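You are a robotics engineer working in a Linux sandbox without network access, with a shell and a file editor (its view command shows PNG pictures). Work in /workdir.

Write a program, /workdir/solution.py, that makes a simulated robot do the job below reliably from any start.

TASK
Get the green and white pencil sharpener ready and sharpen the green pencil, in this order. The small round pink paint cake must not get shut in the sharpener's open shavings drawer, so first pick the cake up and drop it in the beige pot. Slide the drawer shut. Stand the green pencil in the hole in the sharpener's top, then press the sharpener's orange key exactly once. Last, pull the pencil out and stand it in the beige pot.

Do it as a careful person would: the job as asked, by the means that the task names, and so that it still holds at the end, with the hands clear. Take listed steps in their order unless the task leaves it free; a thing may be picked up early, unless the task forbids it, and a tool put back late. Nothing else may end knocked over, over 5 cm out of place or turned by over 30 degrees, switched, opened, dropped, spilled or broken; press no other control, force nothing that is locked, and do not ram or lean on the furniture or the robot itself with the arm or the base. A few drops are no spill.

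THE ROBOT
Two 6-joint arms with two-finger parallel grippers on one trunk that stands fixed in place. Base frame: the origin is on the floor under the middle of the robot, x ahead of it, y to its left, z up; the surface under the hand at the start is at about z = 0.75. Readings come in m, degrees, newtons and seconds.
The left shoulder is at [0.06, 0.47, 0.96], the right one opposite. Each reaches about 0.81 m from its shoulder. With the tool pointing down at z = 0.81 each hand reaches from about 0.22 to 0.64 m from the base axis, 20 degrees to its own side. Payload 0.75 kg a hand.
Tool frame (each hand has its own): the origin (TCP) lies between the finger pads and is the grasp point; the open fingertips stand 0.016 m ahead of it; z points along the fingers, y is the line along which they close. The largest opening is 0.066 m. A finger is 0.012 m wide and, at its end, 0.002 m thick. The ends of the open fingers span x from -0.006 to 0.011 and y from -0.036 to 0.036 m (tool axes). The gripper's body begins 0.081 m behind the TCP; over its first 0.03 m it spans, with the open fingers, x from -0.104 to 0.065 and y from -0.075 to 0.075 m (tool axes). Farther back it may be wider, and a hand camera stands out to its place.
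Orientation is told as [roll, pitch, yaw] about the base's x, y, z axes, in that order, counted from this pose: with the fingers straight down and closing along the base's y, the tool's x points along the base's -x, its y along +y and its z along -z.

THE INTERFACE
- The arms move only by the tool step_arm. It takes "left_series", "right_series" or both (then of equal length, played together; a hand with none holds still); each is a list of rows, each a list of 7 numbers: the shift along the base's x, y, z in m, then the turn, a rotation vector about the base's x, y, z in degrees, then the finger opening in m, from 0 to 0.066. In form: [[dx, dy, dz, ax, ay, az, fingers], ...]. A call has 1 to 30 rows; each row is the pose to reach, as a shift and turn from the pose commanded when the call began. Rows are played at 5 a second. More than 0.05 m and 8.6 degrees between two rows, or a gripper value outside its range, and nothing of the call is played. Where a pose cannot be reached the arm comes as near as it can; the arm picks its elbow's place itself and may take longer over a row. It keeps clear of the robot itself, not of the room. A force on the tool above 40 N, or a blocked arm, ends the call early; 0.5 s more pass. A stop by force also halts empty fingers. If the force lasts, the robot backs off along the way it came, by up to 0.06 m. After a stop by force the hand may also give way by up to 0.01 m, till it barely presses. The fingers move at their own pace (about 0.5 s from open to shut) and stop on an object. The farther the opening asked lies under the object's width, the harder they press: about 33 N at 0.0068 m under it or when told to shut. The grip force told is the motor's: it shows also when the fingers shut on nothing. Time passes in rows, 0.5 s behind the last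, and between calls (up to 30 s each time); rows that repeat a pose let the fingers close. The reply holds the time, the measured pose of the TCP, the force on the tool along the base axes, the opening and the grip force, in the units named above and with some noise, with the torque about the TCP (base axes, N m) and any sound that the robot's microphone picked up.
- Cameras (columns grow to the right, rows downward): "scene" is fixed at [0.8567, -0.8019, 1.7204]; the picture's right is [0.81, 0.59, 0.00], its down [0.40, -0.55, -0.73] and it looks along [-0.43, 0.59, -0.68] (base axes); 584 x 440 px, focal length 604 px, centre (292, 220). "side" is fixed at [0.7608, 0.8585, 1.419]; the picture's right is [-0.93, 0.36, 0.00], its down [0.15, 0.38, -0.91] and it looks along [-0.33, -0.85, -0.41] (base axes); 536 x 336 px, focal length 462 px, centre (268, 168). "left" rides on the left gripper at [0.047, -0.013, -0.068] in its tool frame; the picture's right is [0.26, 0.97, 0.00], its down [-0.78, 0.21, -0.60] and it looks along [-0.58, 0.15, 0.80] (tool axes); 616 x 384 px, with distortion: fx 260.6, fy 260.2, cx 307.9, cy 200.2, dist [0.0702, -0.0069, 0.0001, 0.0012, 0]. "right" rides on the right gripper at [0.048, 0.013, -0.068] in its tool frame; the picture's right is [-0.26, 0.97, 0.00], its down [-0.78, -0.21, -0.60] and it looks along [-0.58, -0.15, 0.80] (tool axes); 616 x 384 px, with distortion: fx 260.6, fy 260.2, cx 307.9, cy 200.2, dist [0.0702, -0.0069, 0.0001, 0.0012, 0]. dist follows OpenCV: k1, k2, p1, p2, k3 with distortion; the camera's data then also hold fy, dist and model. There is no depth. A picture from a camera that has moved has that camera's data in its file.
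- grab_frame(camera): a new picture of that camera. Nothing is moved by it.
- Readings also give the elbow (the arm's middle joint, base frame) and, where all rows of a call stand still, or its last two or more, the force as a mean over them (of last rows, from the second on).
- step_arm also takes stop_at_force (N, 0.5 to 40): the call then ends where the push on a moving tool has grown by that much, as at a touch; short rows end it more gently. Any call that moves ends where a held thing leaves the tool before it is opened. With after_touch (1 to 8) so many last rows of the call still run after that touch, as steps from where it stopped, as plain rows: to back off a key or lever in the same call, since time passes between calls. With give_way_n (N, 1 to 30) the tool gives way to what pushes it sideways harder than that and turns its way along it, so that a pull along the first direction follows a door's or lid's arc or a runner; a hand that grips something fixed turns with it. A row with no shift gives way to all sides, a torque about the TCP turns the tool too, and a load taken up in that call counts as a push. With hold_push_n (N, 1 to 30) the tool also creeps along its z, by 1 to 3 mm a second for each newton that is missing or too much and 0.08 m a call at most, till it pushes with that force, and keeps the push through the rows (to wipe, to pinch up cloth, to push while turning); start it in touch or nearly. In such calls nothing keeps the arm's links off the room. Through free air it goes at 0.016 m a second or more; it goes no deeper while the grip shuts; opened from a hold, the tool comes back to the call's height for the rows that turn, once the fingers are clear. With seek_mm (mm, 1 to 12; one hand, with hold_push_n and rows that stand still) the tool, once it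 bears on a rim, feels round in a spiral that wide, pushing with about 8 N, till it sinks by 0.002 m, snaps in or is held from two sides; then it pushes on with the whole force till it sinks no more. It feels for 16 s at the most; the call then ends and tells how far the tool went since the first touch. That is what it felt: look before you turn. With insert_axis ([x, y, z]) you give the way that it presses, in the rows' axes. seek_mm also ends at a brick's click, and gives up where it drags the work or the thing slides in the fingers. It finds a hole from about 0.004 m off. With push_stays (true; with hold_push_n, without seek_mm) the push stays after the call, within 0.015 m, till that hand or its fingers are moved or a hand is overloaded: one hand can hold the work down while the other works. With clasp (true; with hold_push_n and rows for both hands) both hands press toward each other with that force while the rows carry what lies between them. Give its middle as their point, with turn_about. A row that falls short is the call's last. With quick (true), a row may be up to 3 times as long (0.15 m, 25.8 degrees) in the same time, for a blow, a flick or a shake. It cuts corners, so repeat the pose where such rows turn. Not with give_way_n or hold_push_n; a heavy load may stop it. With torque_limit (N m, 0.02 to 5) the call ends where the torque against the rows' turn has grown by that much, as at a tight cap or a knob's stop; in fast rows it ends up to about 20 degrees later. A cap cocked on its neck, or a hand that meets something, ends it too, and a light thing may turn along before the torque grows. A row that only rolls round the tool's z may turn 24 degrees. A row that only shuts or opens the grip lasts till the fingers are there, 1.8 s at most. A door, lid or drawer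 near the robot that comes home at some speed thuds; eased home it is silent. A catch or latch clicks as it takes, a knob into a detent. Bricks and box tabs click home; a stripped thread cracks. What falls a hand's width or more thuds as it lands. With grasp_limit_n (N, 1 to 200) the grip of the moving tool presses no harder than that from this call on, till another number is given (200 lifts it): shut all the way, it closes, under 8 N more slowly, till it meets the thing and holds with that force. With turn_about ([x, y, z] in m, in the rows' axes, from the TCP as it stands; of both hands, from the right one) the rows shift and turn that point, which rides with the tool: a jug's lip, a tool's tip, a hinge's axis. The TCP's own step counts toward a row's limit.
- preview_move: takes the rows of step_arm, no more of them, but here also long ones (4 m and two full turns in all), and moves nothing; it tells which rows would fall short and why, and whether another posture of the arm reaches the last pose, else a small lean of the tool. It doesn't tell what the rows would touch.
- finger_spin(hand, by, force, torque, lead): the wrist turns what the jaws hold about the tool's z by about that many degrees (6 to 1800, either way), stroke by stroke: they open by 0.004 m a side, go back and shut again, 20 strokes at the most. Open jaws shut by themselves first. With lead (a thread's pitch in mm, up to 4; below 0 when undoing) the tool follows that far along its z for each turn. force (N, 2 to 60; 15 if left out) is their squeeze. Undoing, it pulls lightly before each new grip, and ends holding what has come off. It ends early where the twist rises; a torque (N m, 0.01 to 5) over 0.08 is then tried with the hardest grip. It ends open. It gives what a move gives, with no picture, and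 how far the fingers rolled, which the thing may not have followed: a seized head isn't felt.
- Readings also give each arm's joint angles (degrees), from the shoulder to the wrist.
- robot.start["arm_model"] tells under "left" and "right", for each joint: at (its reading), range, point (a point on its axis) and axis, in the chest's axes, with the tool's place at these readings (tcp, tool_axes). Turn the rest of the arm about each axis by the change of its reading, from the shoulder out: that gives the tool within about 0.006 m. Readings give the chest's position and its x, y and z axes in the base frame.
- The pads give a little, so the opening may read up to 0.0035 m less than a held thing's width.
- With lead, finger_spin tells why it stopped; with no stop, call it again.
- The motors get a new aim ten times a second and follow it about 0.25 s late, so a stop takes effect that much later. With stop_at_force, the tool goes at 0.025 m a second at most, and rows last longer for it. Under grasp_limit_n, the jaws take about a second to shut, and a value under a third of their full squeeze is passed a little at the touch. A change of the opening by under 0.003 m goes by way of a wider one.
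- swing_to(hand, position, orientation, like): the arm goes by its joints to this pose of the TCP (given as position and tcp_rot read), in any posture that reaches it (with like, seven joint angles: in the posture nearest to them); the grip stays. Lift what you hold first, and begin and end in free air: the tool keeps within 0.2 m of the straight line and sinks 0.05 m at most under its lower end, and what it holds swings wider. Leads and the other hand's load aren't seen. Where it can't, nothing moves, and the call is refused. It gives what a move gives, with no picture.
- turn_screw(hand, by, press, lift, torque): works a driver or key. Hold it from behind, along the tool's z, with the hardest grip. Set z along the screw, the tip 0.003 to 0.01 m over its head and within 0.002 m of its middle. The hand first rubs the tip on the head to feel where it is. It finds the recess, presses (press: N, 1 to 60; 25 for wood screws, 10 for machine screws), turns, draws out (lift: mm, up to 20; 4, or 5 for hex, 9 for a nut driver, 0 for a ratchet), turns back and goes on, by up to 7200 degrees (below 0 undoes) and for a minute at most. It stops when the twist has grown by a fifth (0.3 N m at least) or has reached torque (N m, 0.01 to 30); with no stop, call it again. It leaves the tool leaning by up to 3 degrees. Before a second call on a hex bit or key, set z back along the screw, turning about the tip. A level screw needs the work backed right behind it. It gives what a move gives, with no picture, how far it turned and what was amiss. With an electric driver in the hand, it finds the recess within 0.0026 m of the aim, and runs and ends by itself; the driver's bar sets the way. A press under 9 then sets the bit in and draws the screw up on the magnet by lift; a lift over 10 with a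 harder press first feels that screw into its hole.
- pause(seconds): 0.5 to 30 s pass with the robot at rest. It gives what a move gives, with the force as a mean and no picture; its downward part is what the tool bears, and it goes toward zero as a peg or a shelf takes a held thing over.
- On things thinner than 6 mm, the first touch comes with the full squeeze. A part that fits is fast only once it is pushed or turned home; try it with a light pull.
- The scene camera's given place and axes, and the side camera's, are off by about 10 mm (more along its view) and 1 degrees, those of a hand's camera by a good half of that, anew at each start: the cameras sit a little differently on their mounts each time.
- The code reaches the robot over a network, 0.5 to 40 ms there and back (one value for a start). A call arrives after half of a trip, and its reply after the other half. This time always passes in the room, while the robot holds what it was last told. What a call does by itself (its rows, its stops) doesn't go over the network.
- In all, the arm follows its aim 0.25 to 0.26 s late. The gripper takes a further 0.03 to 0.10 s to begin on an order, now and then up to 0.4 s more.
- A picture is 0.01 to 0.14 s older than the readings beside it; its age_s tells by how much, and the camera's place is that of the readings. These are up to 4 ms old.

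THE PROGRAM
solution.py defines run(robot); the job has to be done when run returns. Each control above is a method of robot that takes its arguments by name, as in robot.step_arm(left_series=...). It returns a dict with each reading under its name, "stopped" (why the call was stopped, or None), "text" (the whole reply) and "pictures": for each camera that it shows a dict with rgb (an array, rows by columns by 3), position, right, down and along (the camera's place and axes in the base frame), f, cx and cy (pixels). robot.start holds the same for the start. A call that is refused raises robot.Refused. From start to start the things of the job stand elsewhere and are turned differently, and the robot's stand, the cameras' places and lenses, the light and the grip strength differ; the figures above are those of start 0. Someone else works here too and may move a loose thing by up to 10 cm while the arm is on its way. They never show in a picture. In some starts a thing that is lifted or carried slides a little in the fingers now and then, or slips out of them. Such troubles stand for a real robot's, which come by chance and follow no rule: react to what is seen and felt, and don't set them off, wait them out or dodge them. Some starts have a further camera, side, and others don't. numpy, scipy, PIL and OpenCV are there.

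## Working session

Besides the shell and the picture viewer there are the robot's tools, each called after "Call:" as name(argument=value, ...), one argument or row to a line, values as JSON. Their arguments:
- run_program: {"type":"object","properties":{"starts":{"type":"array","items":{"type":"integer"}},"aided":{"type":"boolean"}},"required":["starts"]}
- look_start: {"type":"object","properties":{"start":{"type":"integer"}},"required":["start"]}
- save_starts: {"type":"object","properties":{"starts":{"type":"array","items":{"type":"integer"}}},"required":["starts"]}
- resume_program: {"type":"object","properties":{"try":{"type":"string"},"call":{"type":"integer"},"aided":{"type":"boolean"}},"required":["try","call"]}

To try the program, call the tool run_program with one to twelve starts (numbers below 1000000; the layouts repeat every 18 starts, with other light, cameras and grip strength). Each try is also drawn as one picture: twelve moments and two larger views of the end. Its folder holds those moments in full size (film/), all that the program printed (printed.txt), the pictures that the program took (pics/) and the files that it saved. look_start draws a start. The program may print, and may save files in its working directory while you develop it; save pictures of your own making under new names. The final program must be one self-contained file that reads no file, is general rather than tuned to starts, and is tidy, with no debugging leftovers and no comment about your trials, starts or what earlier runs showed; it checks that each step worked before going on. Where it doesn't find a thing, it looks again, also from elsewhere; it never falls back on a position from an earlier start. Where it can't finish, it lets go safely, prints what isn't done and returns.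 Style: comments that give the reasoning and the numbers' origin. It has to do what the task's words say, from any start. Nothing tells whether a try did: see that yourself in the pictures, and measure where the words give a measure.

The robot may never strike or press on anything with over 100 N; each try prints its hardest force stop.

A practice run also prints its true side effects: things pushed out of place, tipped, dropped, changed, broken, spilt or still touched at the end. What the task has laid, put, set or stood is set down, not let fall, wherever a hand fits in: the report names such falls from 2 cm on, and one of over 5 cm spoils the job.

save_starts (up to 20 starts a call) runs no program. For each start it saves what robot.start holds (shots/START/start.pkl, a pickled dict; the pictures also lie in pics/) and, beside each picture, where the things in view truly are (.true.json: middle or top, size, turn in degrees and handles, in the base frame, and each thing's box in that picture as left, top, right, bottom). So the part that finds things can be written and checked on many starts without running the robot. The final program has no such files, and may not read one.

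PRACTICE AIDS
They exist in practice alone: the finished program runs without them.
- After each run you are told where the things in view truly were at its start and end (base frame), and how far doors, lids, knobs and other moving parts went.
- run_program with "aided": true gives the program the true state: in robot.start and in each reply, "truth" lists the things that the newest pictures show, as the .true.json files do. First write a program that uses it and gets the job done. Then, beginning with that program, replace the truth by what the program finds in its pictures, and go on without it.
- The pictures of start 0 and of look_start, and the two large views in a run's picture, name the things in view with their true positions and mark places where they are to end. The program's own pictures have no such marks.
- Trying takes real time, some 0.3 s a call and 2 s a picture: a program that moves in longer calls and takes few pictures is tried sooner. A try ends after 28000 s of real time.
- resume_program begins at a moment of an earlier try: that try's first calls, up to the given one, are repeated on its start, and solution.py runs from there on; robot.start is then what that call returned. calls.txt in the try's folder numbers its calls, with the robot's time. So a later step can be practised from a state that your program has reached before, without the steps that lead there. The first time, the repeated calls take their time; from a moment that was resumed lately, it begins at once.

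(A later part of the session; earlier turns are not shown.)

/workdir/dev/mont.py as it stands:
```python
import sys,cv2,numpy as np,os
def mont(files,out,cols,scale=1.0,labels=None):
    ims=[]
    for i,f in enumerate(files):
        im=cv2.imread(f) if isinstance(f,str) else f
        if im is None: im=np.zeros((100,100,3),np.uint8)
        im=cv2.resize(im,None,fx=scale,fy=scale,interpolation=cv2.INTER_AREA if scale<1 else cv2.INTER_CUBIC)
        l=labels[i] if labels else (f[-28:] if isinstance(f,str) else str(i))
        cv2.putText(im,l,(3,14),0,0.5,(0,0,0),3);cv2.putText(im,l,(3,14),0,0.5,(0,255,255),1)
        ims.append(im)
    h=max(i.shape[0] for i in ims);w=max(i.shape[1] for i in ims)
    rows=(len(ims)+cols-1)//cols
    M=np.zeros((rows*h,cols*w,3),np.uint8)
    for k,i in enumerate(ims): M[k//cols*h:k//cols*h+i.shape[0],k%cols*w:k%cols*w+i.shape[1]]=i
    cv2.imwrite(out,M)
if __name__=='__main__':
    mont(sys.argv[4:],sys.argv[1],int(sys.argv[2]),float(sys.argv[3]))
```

```bash
cd /workdir; ls; ls runs | tail -5; wc -l src/*; cat dev/mk.sh; cat dev/tail.py; cat dev/lib.py
```

```text
__pycache__
dev
pics
runs
shots
solution.py
src
start0
007_start12
007_start13
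007_start4
007_start9
008_start7
   80 src/a_geometry.py
   68 src/b_kinematics.py
  222 src/c_view.py
  203 src/d_arm.py
  333 src/e_find.py
   77 src/f_room.py
  237 src/g_plan.py
  441 src/h_job.py
 1661 total
cd /workdir; cat src/[a-y]_*.py > solution.py; [ "$1" = final ] || cat dev/tail.py >> solution.py; python3 -m py_compile solution.py


import pickle,traceback,time
np.set_printoptions(precision=4,suppress=True,linewidth=200)
_run=run;LOG=dict(views=[],events=[]);JOB=[]
def now():return max(a.reply['time'] for a in JOB[0].arms.values())
def mm(x):return np.round(np.asarray(x)*1e3,1)
def note(*a):
    line='%.0f v%d '%(now(),len(LOG['views']))+' '.join(str(x) for x in a);LOG['events'].append(line);open('notes.txt','a').write(line+'\n')
def hook(cls,name,after=None,before=None):
    f=getattr(cls,name)
    def g(self,*a,**k):
        if before:before(self,*a,**k)
        r=f(self,*a,**k)
        if after:after(self,r,*a,**k)
        return r
    setattr(cls,name,g)
def _look(j,v,arm=None):
    v.cam=arm.side if arm else 'scene';v.q={s:a.q.copy() for s,a in j.arms.items()};v.poses={s:a.pose for s,a in j.arms.items()};v.t=now()
    LOG['views'].append(dict(v.__dict__))
    if not v.located:note('unlocated',v.cam)
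hook(Job,'look',_look)
hook(Job,'__init__',lambda j,r,robot:JOB.append(j))
hook(Job,'survey',lambda j,r:note('survey','cake',j.room.cake,'pot',j.room.pot,j.room.sharpener,j.room.pencil))
for n in('drop_cake','shut_drawer','stand_pencil_in_hole','press_key','stand_pencil_in_pot','recover'):hook(Job,n,before=lambda j,n=n:note('>>',n))
def _d(c):
    if c is None:return None
    z=c.axes[:,2];return '%s c%.1f t%d h%d'%(c.arm.side[0],c.cost,np.degrees(np.arccos(-z[2])),heading(z)),c.pos
hook(Job,'approach',before=lambda j,c,o:note('approach',_d(c)))
hook(Job,'take',lambda j,r,g,*a:note('took',mm(g.arm.pose[0]-g.pos),'w',mm(g.arm.width)))
hook(Job,'hold_pencil',lambda j,h,arm,p:note('held',mm(h.tip),h.along,'tip',p.tip,'hole',j.room.sharpener.hole))
hook(Job,'check_sharpener',lambda j,r,**k:note('sharpener',j.room.sharpener))
hook(Job,'check_pot',lambda j,r:note('pot',j.room.pot))
hook(Job,'see_standing_pencil',lambda j,r,t:note('standing',j.room.pencil))
hook(Arm,'settle',lambda a,r,p,ax,**k:note('  settled',a.side[0],mm(r),mm(a.pose[0]-p)))
_play=Arm._play
def _p(a,aims):
    try:_play(a,aims)
    finally:
        s={k:v for k,v in a.reply.items() if 'sound' in k and v}
        if s:note('SOUND',s)
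Arm._play=_p
_si=Setback.__init__
def _s(self,*a):
    _si(self,*a);note('SETBACK',*a)
Setback.__init__=_s
def run(robot):
    try:_run(robot)
    finally:
        for a in JOB[0].arms.values():note(a.side,a.offsets.round(2),mm(a.kin.shoulder-a.told.shoulder),a.mount.round(1),len(a.shots))
        LOG['weave']=JOB[0].weave.origin;LOG['start']={k:v for k,v in robot.start.items() if k!='pictures'}
        pickle.dump(LOG,open('views.pkl','wb'))
import pickle,sys,glob,json,os,time
sys.path.insert(0,'/workdir/dev')
from mont import mont
for f in sorted(glob.glob('/workdir/src/[a-y]_*.py')):exec(compile(open(f).read(),f,'exec'))
np.set_printoptions(precision=4,suppress=True,linewidth=200)
def load(d):
    D=pickle.load(open(d+'/views.pkl','rb'));V=[]
    for x in D['views']:
        v=View.__new__(View);v.__dict__.update(x);V.append(v)
    D['views']=V;return D
def zoom(v,k=2):return cv2.resize(v.rgb[...,::-1],None,fx=k,fy=k,interpolation=cv2.INTER_CUBIC)
def draw(im,v,P,k=2,col=(0,255,0),closed=False):
    P=np.array(P,float)
    if closed:P=np.vstack([P,P[:1]])
    P=np.vstack([np.linspace(a,b,8) for a,b in zip(P,P[1:])])
    uv=(v.project(P)+0.5)*k-0.5
    cv2.polylines(im,[np.round(np.clip(uv,-1e4,1e4)*16).astype(np.int32)],False,col,1,cv2.LINE_AA,4)
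def box(im,v,p,R,lo,hi,k=2,col=(0,255,0)):
    import itertools
    C=np.array(list(itertools.product(*zip(lo,hi))))@R.T+p
    for a,b in((0,1),(2,3),(4,5),(6,7),(0,2),(1,3),(4,6),(5,7),(0,4),(1,5),(2,6),(3,7)):draw(im,v,[C[a],C[b]],k,col)
def circle(c,r,n=40):
    a=np.linspace(0,2*np.pi,n);return np.array(c)+r*np.column_stack([np.cos(a),np.sin(a),0*a])

def pic(f):
    j=json.load(open(f[:-4]+'.json'));j=j.get('camera',j);v=View(dict(j,rgb=cv2.imread(f)[...,::-1]));v.cam=f[:-4].split('_')[-1];v.name=os.path.basename(f)[:-4];return v
```

```bash
cd /workdir; cat src/h_job.py
```

```text
# ----------------------------------------------------------------------------
# The job
# ----------------------------------------------------------------------------
# Postures, 0.25 m and more over the table, whose pictures cover it and turn each joint enough to calibrate it.
LOOKOUTS = {"right": [(48, 0, 86, 0, 94, 48), (53, 0, 100, 5, 78, -45), (40, 11, 88, -3, 72, -125),
                      (50, 22, 74, 15, 68, 100), (30, -11, 112, -3, 66, 100), (44, 22, 66, -20, 80, 22)],
            "left": [(-62, 24, 60, 0, 92, -35), (-62, 19, 78, -12, 73, 50), (-52, 24, 70, -10, 72, 115),
                     (-54, 29, 67, 12, 62, -75), (-38, 22, 64, -7, 78, 16)]}
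SEARCH_SPOTS = [np.array([x, y, TABLE]) for x in (0.42, 0.58, 0.27) for y in (-0.1, 0.08, -0.3)]
CAKE_WIDTHS, PENCIL_WIDTHS = (0.034, 0.046), (0.0025, 0.0105)   # as read: the pads give by up to 3.5 mm
SHUT = 0.002            # a drawer that stands out by less is shut as far as the pictures can tell
MOVED = 0.006           # a thing seen farther than this from its known place has been moved
TRIES = 3


class Job:
    def __init__(self, robot):
        self.robot = robot
        self.arms = {side: Arm(robot, side) for side in ("right", "left")}
        self.weave, self.room = Weave(), Room()
        self.plan = Planner(self.arms, self.room)
        self.scene = None           # the fixed camera's first located picture
        self.surveyed = False
        self.flat = None            # tool axes at which the present load lies flat
        self.cake_in_pot = None     # once it has been seen there: its place from the pot's middle
        self.key_pressed = False

    # -- looking -----------------------------------------------------------------
    def look(self, arm=None):
        """A picture from this hand, or from the fixed camera, with its true pose."""
        camera = arm.side if arm else "scene"
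        view = View(self.robot.grab_frame(camera=camera)["pictures"][camera])
        if arm:
            arm.place(view)
            # Four pictures calibrate an arm to within a few millimetres.
            if self.weave.locate(view, doubt=5 if len(arm.shots) < 4 else 0):
                arm.calibrate(view)
                self.room.slab = SLAB_AHEAD + max(each.kin.shoulder[0] for each in self.arms.values())
        elif self.scene:
            view.pos, view.axes = self.scene.pos, self.scene.axes
            self.weave.locate(view, doubt=0)
            view.pos, view.axes = self.scene.pos, self.scene.axes
        elif self.weave.locate(view, doubt=5):
            self.scene = view
        if view.located:
            self.room.carve(self.weave, view)
        return view

    def look_at(self, target, elevations=(45, 60, 75), unlike=()):
        """A picture of the target from an empty hand, from another side than the views `unlike`."""
        choice = cheapest(self.plan.viewpoint(arm, target, elevations, [view.pos for view in unlike])
                          for arm in self.arms.values() if not len(arm.load))
        if choice is None:
            raise Setback("no place to look from")
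        choice.arm.grip(OPEN)
        self.travel(choice.arm, choice.pos, choice.axes)
        return self.look(choice.arm)

    def watch(self, finder, target, least=0, elevations=(45, 60, 75)):
        """What the finder finds in the fixed camera's picture and `least` or more from near the target."""
        views, scene = [], None
        while True:
            if len(views) >= least:
                scene = scene or self.look()
                found = finder(views + [scene] * bool(self.scene))
                if found is not None or len(views) == least + 2:
                    return found
            views.append(self.look_at(target, elevations, views))

    def survey(self):
        """Finds all things anew, from the lookouts and then from elsewhere till nothing is missing."""
        room = self.room
        room.empty[:] = False
        for arm in self.arms.values():
            self.park(arm)
        views = [self.look()]
        for side, arm in self.arms.items():
            for posture in LOOKOUTS[side]:
                arm.follow(self.plan.route(arm, np.array(posture, float)))
                views.append(self.look(arm))
            self.park(arm)
        if min(len(arm.shots) for arm in self.arms.values()) < 4:
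            raise Setback("the table's weave was not made out")
        views = [view for view in views if view.located]
        finders = {"pot": find_pot, "sharpener": find_sharpener, "pencil": find_pencil}
        if self.cake_in_pot is None:
            finders["cake"] = lambda views: self.find_cake_anywhere(views)
        room.cake = None
        for spot in SEARCH_SPOTS + [None]:
            for name in list(finders):
                found = finders[name](views)
                if found is not None:
                    setattr(room, name, found)
                    del finders[name]
            if not finders:
                self.surveyed = True
                return
            if spot is None:
                raise Setback("not found: " + ", ".join(finders))
            views.append(self.look_at(spot, (60, 75)))

    def find_cake_anywhere(self, views):
        cake = find_cake(views)
        if cake is None and self.room.pot is not None:
            cake = find_cake_in_pot(self.look_at(self.room.pot, (90,)), self.room.pot)
        return cake

    def check_pot(self):
        """Looks at the pot again. Returns whether it still stands where it was."""
        before, now = self.room.pot, self.watch(find_pot, self.room.pot)
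        if now is None:
            raise Setback("the pot is out of sight")
        self.room.pot = now
        return norm(now - before) < MOVED

    # -- moving ------------------------------------------------------------------
    def travel(self, arm, pos, axes):
        arm.follow(self.plan.route(arm, arm.kin.inverse(pos, axes)))

    def park(self, arm):
        goal = PARKED * MIRROR[arm.side]
        if np.abs(arm.q - goal).max() > 10.0:
            arm.follow(self.plan.route(arm, goal))

    def approach(self, choice, offset):
        """Clears the way and brings the chosen hand to `offset` from the chosen pose."""
        if choice is None or not np.isfinite(choice.cost):
            raise Setback("no hand gets there")
        self.park(self.plan.other(choice.arm))
        self.travel(choice.arm, choice.pos + offset, choice.axes)

    def take(self, grasp, opening, widths, is_there):
        """Closes the hand on a thing, after a last look at it from just in front."""
        if grasp is None:
            raise Setback("no grasp is in reach")
        _, arm, pos, axes = grasp
        back = -axes[:, 2]
        arm.grip(OPEN)
        self.approach(grasp, BACK_OFF * back)
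        if not is_there(self.look(arm)):
            raise Setback("it is no longer where it was")
        arm.grip(opening)
        arm.move_line(pos + 0.012 * back, axes, step=0.01)
        arm.settle(pos + 0.012 * back, axes)
        arm.move_line(pos, axes, step=0.004, learn=False)
        arm.settle(pos, axes, tries=2, learn=False)
        arm.grip(0.0)
        self.check_grip(arm, widths)
        return arm

    @staticmethod
    def check_grip(arm, widths):
        if not widths[0] < arm.width < widths[1]:
            raise Setback("the fingers do not hold it")

    def let_go(self, arm, opening, way_out):
        arm.grip(opening)
        arm.load = arm.load[:0]
        arm.move_line(arm.pose[0] + way_out, step=0.012, learn=False)

    def recover(self):
        """After a setback: lays down what is still held, and gets both hands up and empty."""
        self.surveyed = False
        for arm in self.arms.values():
            if len(arm.load) and arm.width > PENCIL_WIDTHS[0]:
                arm.move_line(arm.pose[0] + 0.03 * UP, learn=False)
                place = self.plan.lay_down(arm, self.flat)
                self.approach(place, BACK_OFF * UP)
                arm.move_line(place.pos, place.axes, step=0.008, learn=False)
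                self.let_go(arm, min(arm.width + 0.016, OPEN), BACK_OFF * UP)
            elif arm.pose[0][2] < 1.0:
                self.let_go(arm, max(arm.opening, min(arm.width + 0.016, OPEN)), -BACK_OFF * arm.pose[1][:, 2])
            arm.load = arm.load[:0]
        for arm in self.arms.values():
            self.park(arm)
            arm.grip(OPEN)

    # -- step 1: the cake --------------------------------------------------------
    def drop_cake(self):
        room = self.room
        if norm((room.cake - room.pot)[:2]) > POT_INNER:
            def is_there(view):
                seen = find_cake([view], room.cake[2])
                return seen is not None and norm(seen - room.cake) < 0.004

            arm = self.take(self.plan.cake_grasp(), CAKE_OPENING, CAKE_WIDTHS, is_there)
            pos, self.flat = arm.pose
            held = (room.cake - CAKE_HEIGHT / 2.0 * UP - pos) @ self.flat
            arm.load, room.cake = np.array([[*held, CAKE_RADIUS]]), None
            arm.move_line(pos - BACK_OFF * self.flat[:, 2], step=0.012)
            for _ in range(TRIES):
                release = self.plan.cake_release(arm, held)
                self.approach(release, BACK_OFF * UP)
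                if self.check_pot():
                    break
            else:
                raise Setback("the pot does not stay in one place")
            arm.move_line(release.pos + 0.025 * UP, release.axes, step=0.01)
            arm.settle(release.pos + 0.025 * UP, release.axes, tolerance=0.002)
            arm.move_line(release.pos, release.axes, step=0.008)
            self.check_grip(arm, CAKE_WIDTHS)
            self.let_go(arm, 0.052, BACK_OFF * UP)
        cake = find_cake_in_pot(self.look_at(room.pot, (90,)), room.pot)
        if cake is None:
            raise Setback("the cake is not to be seen in the pot")
        room.cake, self.cake_in_pot = None, cake - room.pot

    # -- step 2: the drawer ------------------------------------------------------
    def check_sharpener(self, least):
        """Looks at the sharpener again. Returns how far it is from where it was."""
        before = self.room.sharpener
        now = self.watch(lambda views: find_sharpener(views, before.hole), before.hole + 0.05 * (before.front - UP), least)
        if now is None:
            raise Setback("the sharpener is no longer where it was")
        self.room.sharpener = now
        return norm(now.hole - before.hole)

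    def get_set(self, poke):
        """Brings the shut fingers to the start of a push, after a last look at the sharpener."""
        if poke is None:
            raise Setback("no hand gets there")
        _, arm, pos, axes = poke
        arm.grip(OPEN)
        self.approach(poke, 0.04 * UP - 0.02 * axes[:, 2])
        hole = self.room.sharpener.hole
        seen = find_hole([self.look(arm), self.look()], hole)
        if seen is None or norm(seen - hole) > MOVED:
            raise Setback("the sharpener is no longer where it was")
        arm.grip(0.0)
        arm.move_line(pos, axes, step=0.01)
        arm.settle(pos, axes)
        return arm

    def shut_drawer(self):
        for beyond in (0.003, 0.005, 0.008):       # the soft arm has to be sent a little too far
            hole, front, out = self.room.sharpener
            if out < SHUT:
                return
            tab = at_height(hole, TAB_TOP - 0.004) + front * TAB_END
            start, end = tab + front * (out + 0.012), tab - front * beyond
            poke = self.plan.poke(start, end, skip=["tab", "drawer"])
            arm = self.get_set(poke)
            for share in (0.5, 0.85, 1.0):      # slowly, with the height put right on the way
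                arm.move_line(poke.pos + share * (end - start), poke.axes, step=0.006, learn=False)
            self.room.sharpener = Sharpener(hole, front, 0.0)
            arm.move_line(poke.pos + end - start + 0.03 * (front - poke.axes[:, 2]), poke.axes, learn=False)
            self.check_sharpener(least=1)
        if self.room.sharpener.drawer >= SHUT:
            raise Setback("the drawer does not shut")

    # -- steps 3 and 5: the pencil -------------------------------------------------
    def hold_pencil(self, arm, pencil):
        """Notes how the hand holds the pencil that is seen there."""
        pos, axes = arm.pose
        held = Pencil((pencil.tip - pos) @ axes, pencil.along @ axes)
        stations = np.linspace(0.004, PENCIL_LENGTH, 12)[:, None]
        arm.load = np.c_[held.tip + stations * held.along, np.full(len(stations), PENCIL_RADIUS)]
        self.flat = rot_y(180.0) @ shortest_turn(held.along, held.along * [1.0, 0.0, 0.0])
        return held

    def take_pencil(self, places):
        pencil = self.room.pencil
        grasp = self.plan.pencil_grasp(places)

        def is_there(view):
            return pencil_is_at(view, pencil, pencil.tip + pencil.along * ((grasp.pos - pencil.tip) @ pencil.along))

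        arm = self.take(grasp, PENCIL_OPENING, PENCIL_WIDTHS, is_there)
        held, self.room.pencil = self.hold_pencil(arm, pencil), None
        way = -BACK_OFF * grasp.axes[:, 2] if is_lying(pencil) else pull_out(pencil)
        arm.move_line(arm.pose[0] + way, step=0.008, learn=False)
        self.check_grip(arm, PENCIL_WIDTHS)
        return arm, held

    def see_held_pencil(self, arm, held, hole=None):
        """Measures the held pencil from two sides, against the sharpener's top if that is in sight."""
        pos, axes = arm.pose
        tip = pos + axes @ held.tip

        def finder(views):
            if hole is not None:
                seen = find_hole(views, hole)
                if seen is None:
                    return None
                self.room.sharpener = self.room.sharpener._replace(hole=seen)
                # Each camera is shifted till it has the top at the same place, so its own error drops out.
                for view in views:
                    own = find_hole([view], seen) if view.taken else None
                    if own is not None and norm(own - seen) < 0.004:
                        view.pos = view.pos + seen - own
            ends = find_green_stick(views)
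            if ends is None:
                return None
            ends = ends[np.argsort(ends[:, 2])]
            along = unit(ends[1] - ends[0])
            in_hand = norm(np.cross(pos + 0.008 * axes[:, 2] - ends[0], along)) < 0.025
            return Pencil(ends[0] - along * PENCIL_CONE, along) if in_hand else None

        pencil = self.watch(finder, tip + 0.02 * UP, least=2, elevations=(25, 40, 55))
        self.check_grip(arm, PENCIL_WIDTHS)
        if pencil is None:
            raise Setback("the held pencil or the sharpener was not made out")
        return self.hold_pencil(arm, pencil)

    def bring_pencil(self, arm, held, places, look, tolerance):
        """Brings the pencil to the mouth of one of the places, and looks till it is truly there."""
        extra = 0.035       # at first with room for a pencil that has slid in the fingers
        for _ in range(TRIES):
            put, (_, way_in, _) = self.plan.pencil_put(arm, held, places())
            if not np.isfinite(put.cost):
                raise Setback("held like this, the pencil cannot be brought there")
            hover = put.pos - way_in + extra * UP
            if norm(to_rotvec(put.axes @ arm.pose[1].T)) > 12.0 or norm(hover - arm.pose[0]) > 0.05:
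                self.approach(put, hover - put.pos)
            else:
                arm.move_line(hover, put.axes, step=0.008)
                arm.settle(hover, put.axes, point=held.tip)
            before, held = held, look(held)
            again = self.plan.pencil_put(arm, held, places())
            if not extra and np.isfinite(again[0].cost):
                put, (target, way_in, _) = again
                pos, axes = arm.pose
                if norm(pos + axes @ held.tip - target.tip + way_in) < tolerance and norm(to_rotvec(put.axes @ axes.T)) < 12.0:
                    return put, held, way_in
            extra = 0.0
        raise Setback("the pencil does not come to the right place")

    def hole_places(self):
        return [(Pencil(at_height(self.room.sharpener.hole, HOLE_BOTTOM), UP), (HOLE_BOTTOM - SHARPENER_TOP - 0.012) * UP, 0.0)]

    def pencil_in_hole(self):
        tip, along = self.room.pencil
        return along[2] > 0.9 and norm(tip - at_height(self.room.sharpener.hole, HOLE_BOTTOM)) < 0.012

    def see_standing_pencil(self, target):
        self.room.pencil = self.watch(find_pencil, target, least=2, elevations=(30, 45))
        if self.room.pencil is None:
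            raise Setback("the pencil is out of sight")

    def stand_pencil_in_hole(self):
        if self.pencil_in_hole():
            return
        arm, held = self.take_pencil(self.hole_places())
        for _ in range(3):
            put, held, way_in = self.bring_pencil(
                arm, held, self.hole_places, lambda held: self.see_held_pencil(arm, held, self.room.sharpener.hole), 0.003)
            if self.lower_pencil(arm, held, put, way_in, shares=(0.0, 0.2, 0.5, 0.75, 1.0)):
                break
        else:
            raise Setback("the pencil does not go into the hole")
        self.room.pencil = self.hole_places()[0][0]
        self.let_go(arm, PENCIL_OPENING, -BACK_OFF * put.axes[:, 2])
        self.see_standing_pencil(self.room.sharpener.hole + 0.06 * UP)
        if not self.pencil_in_hole():
            raise Setback("the pencil does not stand in the hole")

    def lower_pencil(self, arm, held, put, way_in, shares):
        """Goes in by stages. Where the tip stays behind it has struck something; then it backs out."""
        for share in shares:
            pos = put.pos - (1.0 - share) * way_in
            free = share < 0.25
            arm.move_line(pos, put.axes, step=0.005, learn=free)
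            arm.settle(pos, put.axes, tolerance=0.0008 if free else 0.002, point=held.tip, tries=5 if free else 1, learn=free)
            if (pos - arm.pose[0]) @ unit(way_in) > 0.006:
                arm.move_line(put.pos - way_in, put.axes, step=0.008, learn=False)
                return False
        return True

    def pot_places(self):
        """The pencil leans, as it will when let go, with its tip at the wall and if it can be beside the cake."""
        places = []
        for way in map(level, range(0, 360, 45)):
            along = unit(UP + 0.5 * way)
            on_cake = norm((self.cake_in_pot + 0.027 * way)[:2]) < CAKE_RADIUS + 0.008
            tip = at_height(self.room.pot - 0.027 * way, POT_FLOOR + 0.002 + CAKE_HEIGHT * on_cake)
            places.append((Pencil(tip, along), along / along[2] * (tip[2] - POT_RIM - 0.02), 1.5 * on_cake))
        return places

    def pencil_in_pot(self):
        tip, along = self.room.pencil
        return along[2] > 0.6 and tip[2] < POT_RIM - 0.05 and norm((tip - self.room.pot)[:2]) < POT_RADIUS + 0.005

    def stand_pencil_in_pot(self):
        if self.pencil_in_pot():
            return
        arm, held = self.take_pencil(self.pot_places())

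        def look(held):
            self.check_pot()
            return self.see_held_pencil(arm, held)

        put, held, way_in = self.bring_pencil(arm, held, self.pot_places, look, 0.005)
        self.lower_pencil(arm, held, put, way_in, shares=(0.0, 0.5, 0.85, 1.0))
        self.room.pencil = Pencil(put.pos + put.axes @ held.tip, put.axes @ held.along)
        self.let_go(arm, PENCIL_OPENING, -BACK_OFF * put.axes[:, 2])
        self.see_standing_pencil(self.room.pot + 0.02 * UP)
        if not self.pencil_in_pot():
            raise Setback("the pencil does not stand in the pot")

    # -- step 4: the key -----------------------------------------------------------
    def press_key(self):
        if self.key_pressed:
            return
        hole, front, _ = self.room.sharpener
        key = at_height(hole + KEY_OFFSET * front, KEY_TOP)
        poke = self.plan.poke(key + 0.008 * UP, key - KEY_TRAVEL * UP, skip=["key", "top"])
        arm = self.get_set(poke)
        self.key_pressed = True
        for depth in (0.003, 0.006, 0.009):
            arm.move_line(poke.pos - (0.008 + depth) * UP, poke.axes, step=0.003, learn=False, relax=False)
            print("KEY", depth, np.round((arm.pose[0] - poke.pos) * 1e3, 1), {k: v for k, v in arm.reply.items() if k not in ("text", "truth") and "left" not in k and "right" not in k and "chest" not in k}, arm.reply["text"][-200:], [t.get("now") for t in arm.reply.get("truth", []) if "key" in t["name"]])
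        arm.move_line(poke.pos + 0.02 * UP - 0.02 * poke.axes[:, 2], poke.axes, learn=False)
        print(self.robot.pause(seconds=3)["text"][-200:])

    def attempt(self, step):
        for _ in range(TRIES):
            try:
                if not self.surveyed:
                    self.survey()
                step()
                return True
            except Setback as setback:
                print("setback:", setback)
                self.recover()
        return False


def run(robot):
    job = Job(robot)
    for arm in job.arms.values():
        arm.anchor()
    steps = [("drop the cake in the pot", job.drop_cake), ("shut the drawer", job.shut_drawer),
             ("stand the pencil in the hole", job.stand_pencil_in_hole), ("press the key", job.press_key),
             ("stand the pencil in the pot", job.stand_pencil_in_pot)]
    while steps and job.attempt(steps[0][1]):
        steps.pop(0)
    for arm in job.arms.values():
        job.park(arm)
    print("not done: " + "; ".join(name for name, _ in steps) if steps else "done")
```

```bash
cd /workdir; cat src/a_geometry.py src/b_kinematics.py src/c_view.py
```

```text
from collections import namedtuple
from itertools import product

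import cv2
import numpy as np
from scipy.ndimage import (binary_closing, binary_opening, distance_transform_edt, find_objects, label,
                           uniform_filter)
from scipy.optimize import least_squares
from scipy.spatial import cKDTree
from scipy.spatial.transform import Rotation

# ----------------------------------------------------------------------------
# Geometry helpers. Lengths in m, angles in degrees, a pose is (position, axes).
# ----------------------------------------------------------------------------
UP = np.array([0.0, 0.0, 1.0])
FINGERS_DOWN = np.diag([-1.0, 1.0, -1.0])   # tool axes at roll = pitch = yaw = 0


def rot_z(angle):
    c, s = np.cos(np.radians(angle)), np.sin(np.radians(angle))
    return np.array([[c, -s, 0.0], [s, c, 0.0], [0.0, 0.0, 1.0]])


def rot_y(angle):
    c, s = np.cos(np.radians(angle)), np.sin(np.radians(angle))
    return np.array([[c, 0.0, s], [0.0, 1.0, 0.0], [-s, 0.0, c]])


def rot_x(angle):
    c, s = np.cos(np.radians(angle)), np.sin(np.radians(angle))
    return np.array([[1.0, 0.0, 0.0], [0.0, c, -s], [0.0, s, c]])


def to_matrix(rotvec):
    return cv2.Rodrigues(np.radians(np.asarray(rotvec, float)))[0]


def to_rotvec(matrix):
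    return Rotation.from_matrix(matrix).as_rotvec(degrees=True)


def norm(v):
    return float(np.linalg.norm(v))


def unit(v):
    return np.asarray(v, float) / np.linalg.norm(v)


def wrap(angle):
    return (angle + 180.0) % 360.0 - 180.0


def heading(v):
    return float(np.degrees(np.arctan2(v[1], v[0])))


def level(angle):
    """The horizontal unit vector with this heading."""
    return rot_z(angle)[:, 0]


def at_height(point, z):
    return np.array([point[0], point[1], z])


def angle_between(a, b):
    return float(np.degrees(np.arccos(np.clip(unit(a) @ unit(b), -1.0, 1.0))))


def shortest_turn(a, b):
    """The smallest rotation that takes direction a to direction b."""
    axis = np.cross(unit(a), unit(b))
    return to_matrix(axis / (norm(axis) + 1e-12) * angle_between(a, b))


def tool_axes(yaw, tilt=0.0, lean=0.0):
    """Fingers down, swung forward (toward heading yaw) by tilt and sideways by lean."""
    return rot_z(yaw) @ rot_x(lean) @ rot_y(180.0 - tilt)


# ----------------------------------------------------------------------------
# Kinematics: waist, shoulder, elbow, forearm roll, wrist pitch, wrist roll.
# All functions take one posture or an array of them.
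# ----------------------------------------------------------------------------
def _spin(angles, first, second):
    """Rotation matrices that turn axis `first` toward axis `second`."""
    a = np.radians(angles)
    m = np.zeros(np.shape(a) + (3, 3))
    m[..., 3 - first - second, 3 - first - second] = 1.0
    m[..., first, first] = m[..., second, second] = np.cos(a)
    m[..., second, first], m[..., first, second] = np.sin(a), -np.sin(a)
    return m


class Kinematics:
    """One arm, with its measures taken from the robot's own arm model."""

    def __init__(self, start, side):
        model = start["arm_model"][side]
        point = np.array(model["point"])
        # The left arm counts its three roll joints the other way round; joint 2 is a dummy.
        self.signs = np.array([-1, 1, 1, -1, 1, -1]) if side == "left" else np.ones(6)
        self.limits = np.delete(np.array(model["range"]), 2, axis=0)
        self.shoulder = np.array(start["chest position"]) + point[1]
        self.upper, self.fore = norm(point[3] - point[1]), norm(point[5] - point[3])
        self.hand = norm(model["tcp"] - point[5])
        self.crank = np.degrees(np.arctan2(0.06, 0.3))    # the upper arm is 0.3 m long with a 0.06 m dog-leg

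    def from_reading(self, angles):
        return np.delete(np.array(angles, float), 2) * self.signs

    def links(self, q):
        """Elbow, wrist, TCP and tool axes."""
        q = np.asarray(q, float)
        waist = _spin(q[..., 0], 0, 1)
        elbow = self.shoulder + self.upper * (waist @ _spin(q[..., 1] + self.crank, 2, 0))[..., 2]
        fore = waist @ _spin(q[..., 1] + q[..., 2], 2, 0)
        wrist = elbow + self.fore * fore[..., 2]
        axes = fore @ _spin(q[..., 3], 0, 1) @ _spin(q[..., 4], 2, 0) @ _spin(q[..., 5], 0, 1)
        return elbow, wrist, wrist + self.hand * axes[..., 2], axes

    def forward(self, q):
        return self.links(q)[2:]

    def inverse(self, pos, axes, roll=0.0):
        """Elbow-up posture with the forearm roll nearest to `roll`; out of reach, the arm is straight."""
        w = pos - self.hand * axes[..., 2] - self.shoulder
        d = np.minimum(np.linalg.norm(w, axis=-1), self.upper + self.fore - 1e-6)
        chord = np.degrees(np.arctan2(np.hypot(w[..., 0], w[..., 1]), w[..., 2]))
        at_shoulder = np.degrees(np.arccos((self.upper ** 2 + d * d - self.fore ** 2) / (2 * self.upper * d)))
        at_wrist = np.degrees(np.arccos((self.fore ** 2 + d * d - self.upper ** 2) / (2 * self.fore * d)))
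        waist = np.degrees(np.arctan2(w[..., 1], w[..., 0]))
        shoulder = chord - at_shoulder - self.crank
        m = np.swapaxes(_spin(waist, 0, 1) @ _spin(chord + at_wrist, 2, 0), -1, -2) @ axes
        fore_roll = np.degrees(np.arctan2(m[..., 1, 2], m[..., 0, 2]))
        pitch = np.degrees(np.arccos(np.clip(m[..., 2, 2], -1.0, 1.0)))
        hand_roll = np.degrees(np.arctan2(m[..., 2, 1], -m[..., 2, 0]))
        flip = np.abs(wrap(fore_roll - roll)) > 90.0
        return np.stack([waist, shoulder, chord + at_wrist - shoulder, wrap(fore_roll + 180.0 * flip),
                         np.where(flip, -pitch, pitch), wrap(hand_roll + 180.0 * flip)], -1)

    def room(self, q):
        """Degrees left to the nearest joint limit. The elbow counts as spent 10 degrees short of straight."""
        low = self.limits[:, 0].copy()
        low[2] = self.crank + 10.0
        return np.minimum(q - low, self.limits[:, 1] - q).min(-1)


# ----------------------------------------------------------------------------
# Pictures and where they were taken from
# ----------------------------------------------------------------------------
class View:
    """One picture with its lens and its (correctable) pose."""

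    def __init__(self, picture):
        self.rgb = np.ascontiguousarray(np.asarray(picture["rgb"])[..., :3], dtype=np.uint8)
        self.pos = np.array(picture["position"], float)
        u, _, vt = np.linalg.svd(np.column_stack([picture["right"], picture["down"], picture["along"]]))
        self.axes = u @ vt
        self.f = float(picture["f"])
        self.lens = np.array([[self.f, 0.0, picture["cx"]],
                              [0.0, picture.get("fy", self.f), picture["cy"]],
                              [0.0, 0.0, 1.0]])
        self.dist = np.array(picture.get("dist", np.zeros(5)), float)
        self.located = False     # True once the pose comes from the table's weave
        self.bare = None         # then: the cells of the weave that the picture shows
        self.taken = None        # of a hand's picture: joint readings, and its given pose in the tool frame

    def project(self, points):
        """Pixels of points; what is behind or far beside the camera lands outside the picture."""
        c = (np.asarray(points, float) - self.pos) @ self.axes
        depth = np.maximum(c[..., 2], 1e-4)
        x, y = c[..., 0] / depth, c[..., 1] / depth
        k1, k2, p1, p2, k3 = self.dist
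        r2 = np.minimum(x * x + y * y, 3.0)
        radial = 1.0 + r2 * (k1 + r2 * (k2 + r2 * k3))
        near = r2 < 3.0
        u = x * radial + near * (2 * p1 * x * y + p2 * (r2 + 2 * x * x))
        v = y * radial + near * (p1 * (r2 + 2 * y * y) + 2 * p2 * x * y)
        return np.stack([u * self.lens[0, 0] + self.lens[0, 2], v * self.lens[1, 1] + self.lens[1, 2]], -1)

    def rays(self, pixels):
        pixels = np.asarray(pixels, float)
        flat = cv2.undistortPointsIter(pixels.reshape(-1, 1, 2), self.lens, self.dist, None, None,
                                       (cv2.TERM_CRITERIA_COUNT, 12, 0)).reshape(-1, 2)
        d = np.column_stack([flat, np.ones(len(flat))]) @ self.axes.T
        return (d / np.linalg.norm(d, axis=1, keepdims=True)).reshape(pixels.shape[:-1] + (3,))

    def on_plane(self, pixels, z):
        """Where the rays of these pixels meet the level plane at height z."""
        d = self.rays(pixels)
        return self.pos + d * ((z - self.pos[2]) / np.minimum(d[..., 2:], -0.02))

    def shows(self, points, margin=0.0):
        uv = self.project(points)
        size = np.array(self.rgb.shape[1::-1]) - 1.0
        return ((uv >= margin) & (uv <= size - margin)).all(-1)

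    def sample(self, points, image, outside=0.0):
        """The image's values at the pixels of a 2-d array of points."""
        uv = np.clip(self.project(points), -1e4, 1e4).astype(np.float32)
        return cv2.remap(image, uv[..., 0], uv[..., 1], cv2.INTER_LINEAR, borderValue=outside)

    def pixel_size(self, point):
        """Metres that one pixel spans at this point."""
        return float((np.asarray(point) - self.pos) @ self.axes[:, 2]) / self.f


def plane_grid(x_range, y_range, z, step):
    x, y = np.meshgrid(np.arange(*x_range, step), np.arange(*y_range, step), indexing="ij")
    return np.stack([x, y, np.full_like(x, z)], -1)


# The table top is woven cane: a square lattice of dark holes that runs along the base's axes.
WEAVE_PITCH = np.array([0.0145, 0.0133])    # hole to hole along x and y, measured against known things
WEAVE_Z = 0.744                              # it lies under 6 mm of glass
CELL_SAMPLES = 10                           # samples across one cell for its fingerprint
MAP_FIRST, MAP_SHAPE = np.array([0, -56]), (72, 84)   # cells: about x 0 to 1.04 m, y -0.74 to 0.37 m


class Weave:
    """Finds a camera's true pose from the weave.

    The readings are centimetres and degrees off, and the hole allows a few millimetres. The lattice
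    tells a camera's tilt, turn, height and its place within a cell; no two cells of the weave look
    quite alike, so comparing them with a map gathered from this run's own pictures tells which cell.
    """

    def __init__(self):
        self.prints = np.zeros(MAP_SHAPE + (CELL_SAMPLES ** 2,), np.float32)
        self.origin = None

    def locate(self, view, doubt):
        """Corrects the view's pose, looking up to `doubt` cells away. Leaves it as it is on failure.

        With no doubt, the pose has to be good to a third of a cell and a degree already.
        """
        pos, axes = view.pos, view.axes
        for _ in range(2):      # after a large turn, the holes are found better a second time
            fit = self._fit_lattice(view)
            if fit is None or fit[2] < 1.0:
                break
        view.located = fit is not None and self._match_cells(view, *fit[:2], doubt)
        if not doubt and (norm(view.pos - pos) > 0.005 or norm(to_rotvec(view.axes @ axes.T)) > 1.0):
            view.located = False
        if not view.located:
            view.pos, view.axes = pos, axes
        return view.located

    @staticmethod
    def _hole_pixels(view):
        """Dark spots of a hole's size in the picture laid flat on the table."""
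        step = 0.0012
        reach = min(3.0 * (view.pos[2] - WEAVE_Z), 1.2)      # farther off the view is too flat
        coarse = plane_grid((0.15, 0.85), (-0.6, 0.3), WEAVE_Z, 0.01)
        seen = coarse[view.shows(coarse) & (np.linalg.norm(coarse - view.pos, axis=-1) < reach + 0.1)]
        if len(seen) < 30:
            return np.zeros((0, 2))
        low, high = seen.min(0) - 0.01, seen.max(0) + 0.01
        grid = plane_grid((low[0], high[0]), (low[1], high[1]), WEAVE_Z, step)
        flat = view.sample(grid, cv2.GaussianBlur(view.rgb[..., 0].astype(np.float32), (0, 0), 0.6))
        fine, wide = cv2.GaussianBlur(flat, (0, 0), 1.8), cv2.GaussianBlur(flat, (0, 0), 3.6)
        dark = (wide - fine) / (wide + 20.0)
        inside = cv2.erode((flat > 0).astype(np.uint8), np.ones((11, 11)), borderValue=0) > 0
        i, j = np.nonzero((dark == cv2.dilate(dark, np.ones((7, 7)))) & (dark > 0.07) & inside)
        peak = dark[i, j]
        di = 0.5 * (dark[i - 1, j] - dark[i + 1, j]) / (dark[i - 1, j] + dark[i + 1, j] - 2 * peak - 1e-9)
        dj = 0.5 * (dark[i, j - 1] - dark[i, j + 1]) / (dark[i, j - 1] + dark[i, j + 1] - 2 * peak - 1e-9)
        return view.project(grid[i, j] + step * np.column_stack([di, dj, 0 * di]))

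    def _fit_lattice(self, view):
        """Turns and lifts the view till the holes form the lattice.

        Returns the holes' cells, the lattice's phase and how many degrees the view was turned.
        """
        pixels = self._hole_pixels(view)
        if len(pixels) < 25:
            return None
        rays = view.rays(pixels)

        def cells(change):
            d = rays @ to_matrix(change[:3]).T
            drop = WEAVE_Z - view.pos[2] - 0.01 * change[3]
            return (view.pos[:2] + d[:, :2] * (drop / np.minimum(d[:, 2:], -0.02))) / WEAVE_PITCH

        # First by the steps between neighbours, which needs no numbering of the holes.
        change = np.zeros(4)
        for tolerance in (0.3, 0.2, 0.15):
            at = cells(change)
            tree, pairs = cKDTree(at), []
            for step in ((1, 0), (0, 1)):
                ahead, neighbour = tree.query(at + step)
                in_row = np.nonzero((ahead < tolerance) & (tree.query(at - step)[0] < tolerance))[0]
                pairs.append(np.column_stack([in_row, neighbour[in_row], np.tile(step, (len(in_row), 1))]))
            pairs = np.vstack(pairs)
            if len(pairs) < 20:
                return None

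            def step_errors(c):
                at = cells(c)
                return (at[pairs[:, 1]] - at[pairs[:, 0]] - pairs[:, 2:]).ravel()

            change = least_squares(step_errors, change, loss="soft_l1", f_scale=0.05, xtol=1e-4).x
        # Then by the holes' places in the whole lattice.
        holes = np.unique(pairs[:, :2])
        for _ in range(2):
            at = cells(change)[holes]
            phase = np.angle(np.exp(2j * np.pi * at).mean(0)) / (2 * np.pi)
            index = np.round(at - phase)
            fit = least_squares(lambda c: (cells(c)[holes] - index - c[4:]).ravel(), np.r_[change, phase],
                                loss="cauchy", f_scale=0.08, xtol=1e-5)
            change, phase = fit.x[:4], fit.x[4:]
        good = np.abs(fit.fun.reshape(-1, 2)).max(1) < 0.12
        if good.sum() < 50 or good.mean() < 0.6:
            return None
        view.axes = to_matrix(change[:3]) @ view.axes
        view.pos = view.pos + UP * 0.01 * change[3]
        return index[good].astype(int), phase, norm(change)

    def _match_cells(self, view, index, phase, doubt):
        """Shifts the view by the whole cells at which its fingerprints fit the map; adds them to it."""
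        if self.origin is not None:
            whole = np.round(self.origin - phase).astype(int)
            index, phase = index - whole, phase + whole
        index = index[((index - MAP_FIRST > doubt) & (index - MAP_FIRST < np.array(MAP_SHAPE) - 1 - doubt)).all(1)]
        if len(index) < 20:
            return False
        across = (np.arange(CELL_SAMPLES) + 0.5) / CELL_SAMPLES - 0.5
        offsets = np.stack(np.meshgrid(across, across, indexing="ij"), -1).reshape(-1, 2)
        xy = (index[:, None] + phase + offsets) * WEAVE_PITCH
        blur = max(0.3, 0.0005 / np.median([view.pixel_size(at_height(p, WEAVE_Z)) for p in xy[::5, 0]]))
        image = cv2.GaussianBlur(view.rgb[..., 1].astype(np.float32), (0, 0), blur)
        looks = view.sample(np.dstack([xy, np.full(xy.shape[:2], WEAVE_Z)]), image)
        looks = (looks - looks.mean(1, keepdims=True)) / (looks.std(1, keepdims=True) + 1e-3)
        # A fingerprint is what sets a cell apart from the mean of its neighbours.
        i, j = (index - MAP_FIRST).T
        sheet, filled = np.zeros_like(self.prints), np.zeros(MAP_SHAPE, np.float32)
        sheet[i, j], filled[i, j] = looks, 1.0
        prints = looks - uniform_filter(sheet, (3, 3, 1))[i, j] / uniform_filter(filled, 3)[i, j, None]
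        prints /= np.linalg.norm(prints, axis=1, keepdims=True) + 1e-3

        shift = (0, 0)
        if self.origin is None:
            self.origin = phase
        elif doubt:
            length = np.linalg.norm(self.prints, axis=-1) + 1e-6
            scores = {}
            for a in range(-doubt, doubt + 1):
                for b in range(-doubt, doubt + 1):
                    likeness = (self.prints[i + a, j + b] * prints).sum(1) / length[i + a, j + b]
                    scores[a, b] = likeness.sum() / np.sqrt(max((length[i + a, j + b] > 0.01).sum(), 15))
            second, best = sorted(scores.values())[-2:]
            # The best of the wrong shifts scores about 1, the right one 4 to 10.
            if best < 2.0 or best < 1.6 * second:
                return False
            shift = max(scores, key=scores.get)
        view.pos = view.pos + at_height((shift + self.origin - phase) * WEAVE_PITCH, 0.0)
        view.bare = np.zeros(MAP_SHAPE, bool)
        view.bare[i + shift[0], j + shift[1]] = True
        if doubt:
            self.prints[i + shift[0], j + shift[1]] += prints
        return True

    def shows_bare(self, view, points):
        """Whether the view shows bare weave behind these points, so that nothing can be at them."""
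        behind = view.pos + (points - view.pos) * ((view.pos[2] - WEAVE_Z) / (view.pos[2] - points[..., 2:]))
        cell = np.round(behind[..., :2] / WEAVE_PITCH - self.origin).astype(int) - MAP_FIRST
        cell = np.clip(cell, 0, np.array(MAP_SHAPE) - 1)
        return view.bare[cell[..., 0], cell[..., 1]] & (points[..., 2] < view.pos[2])
```

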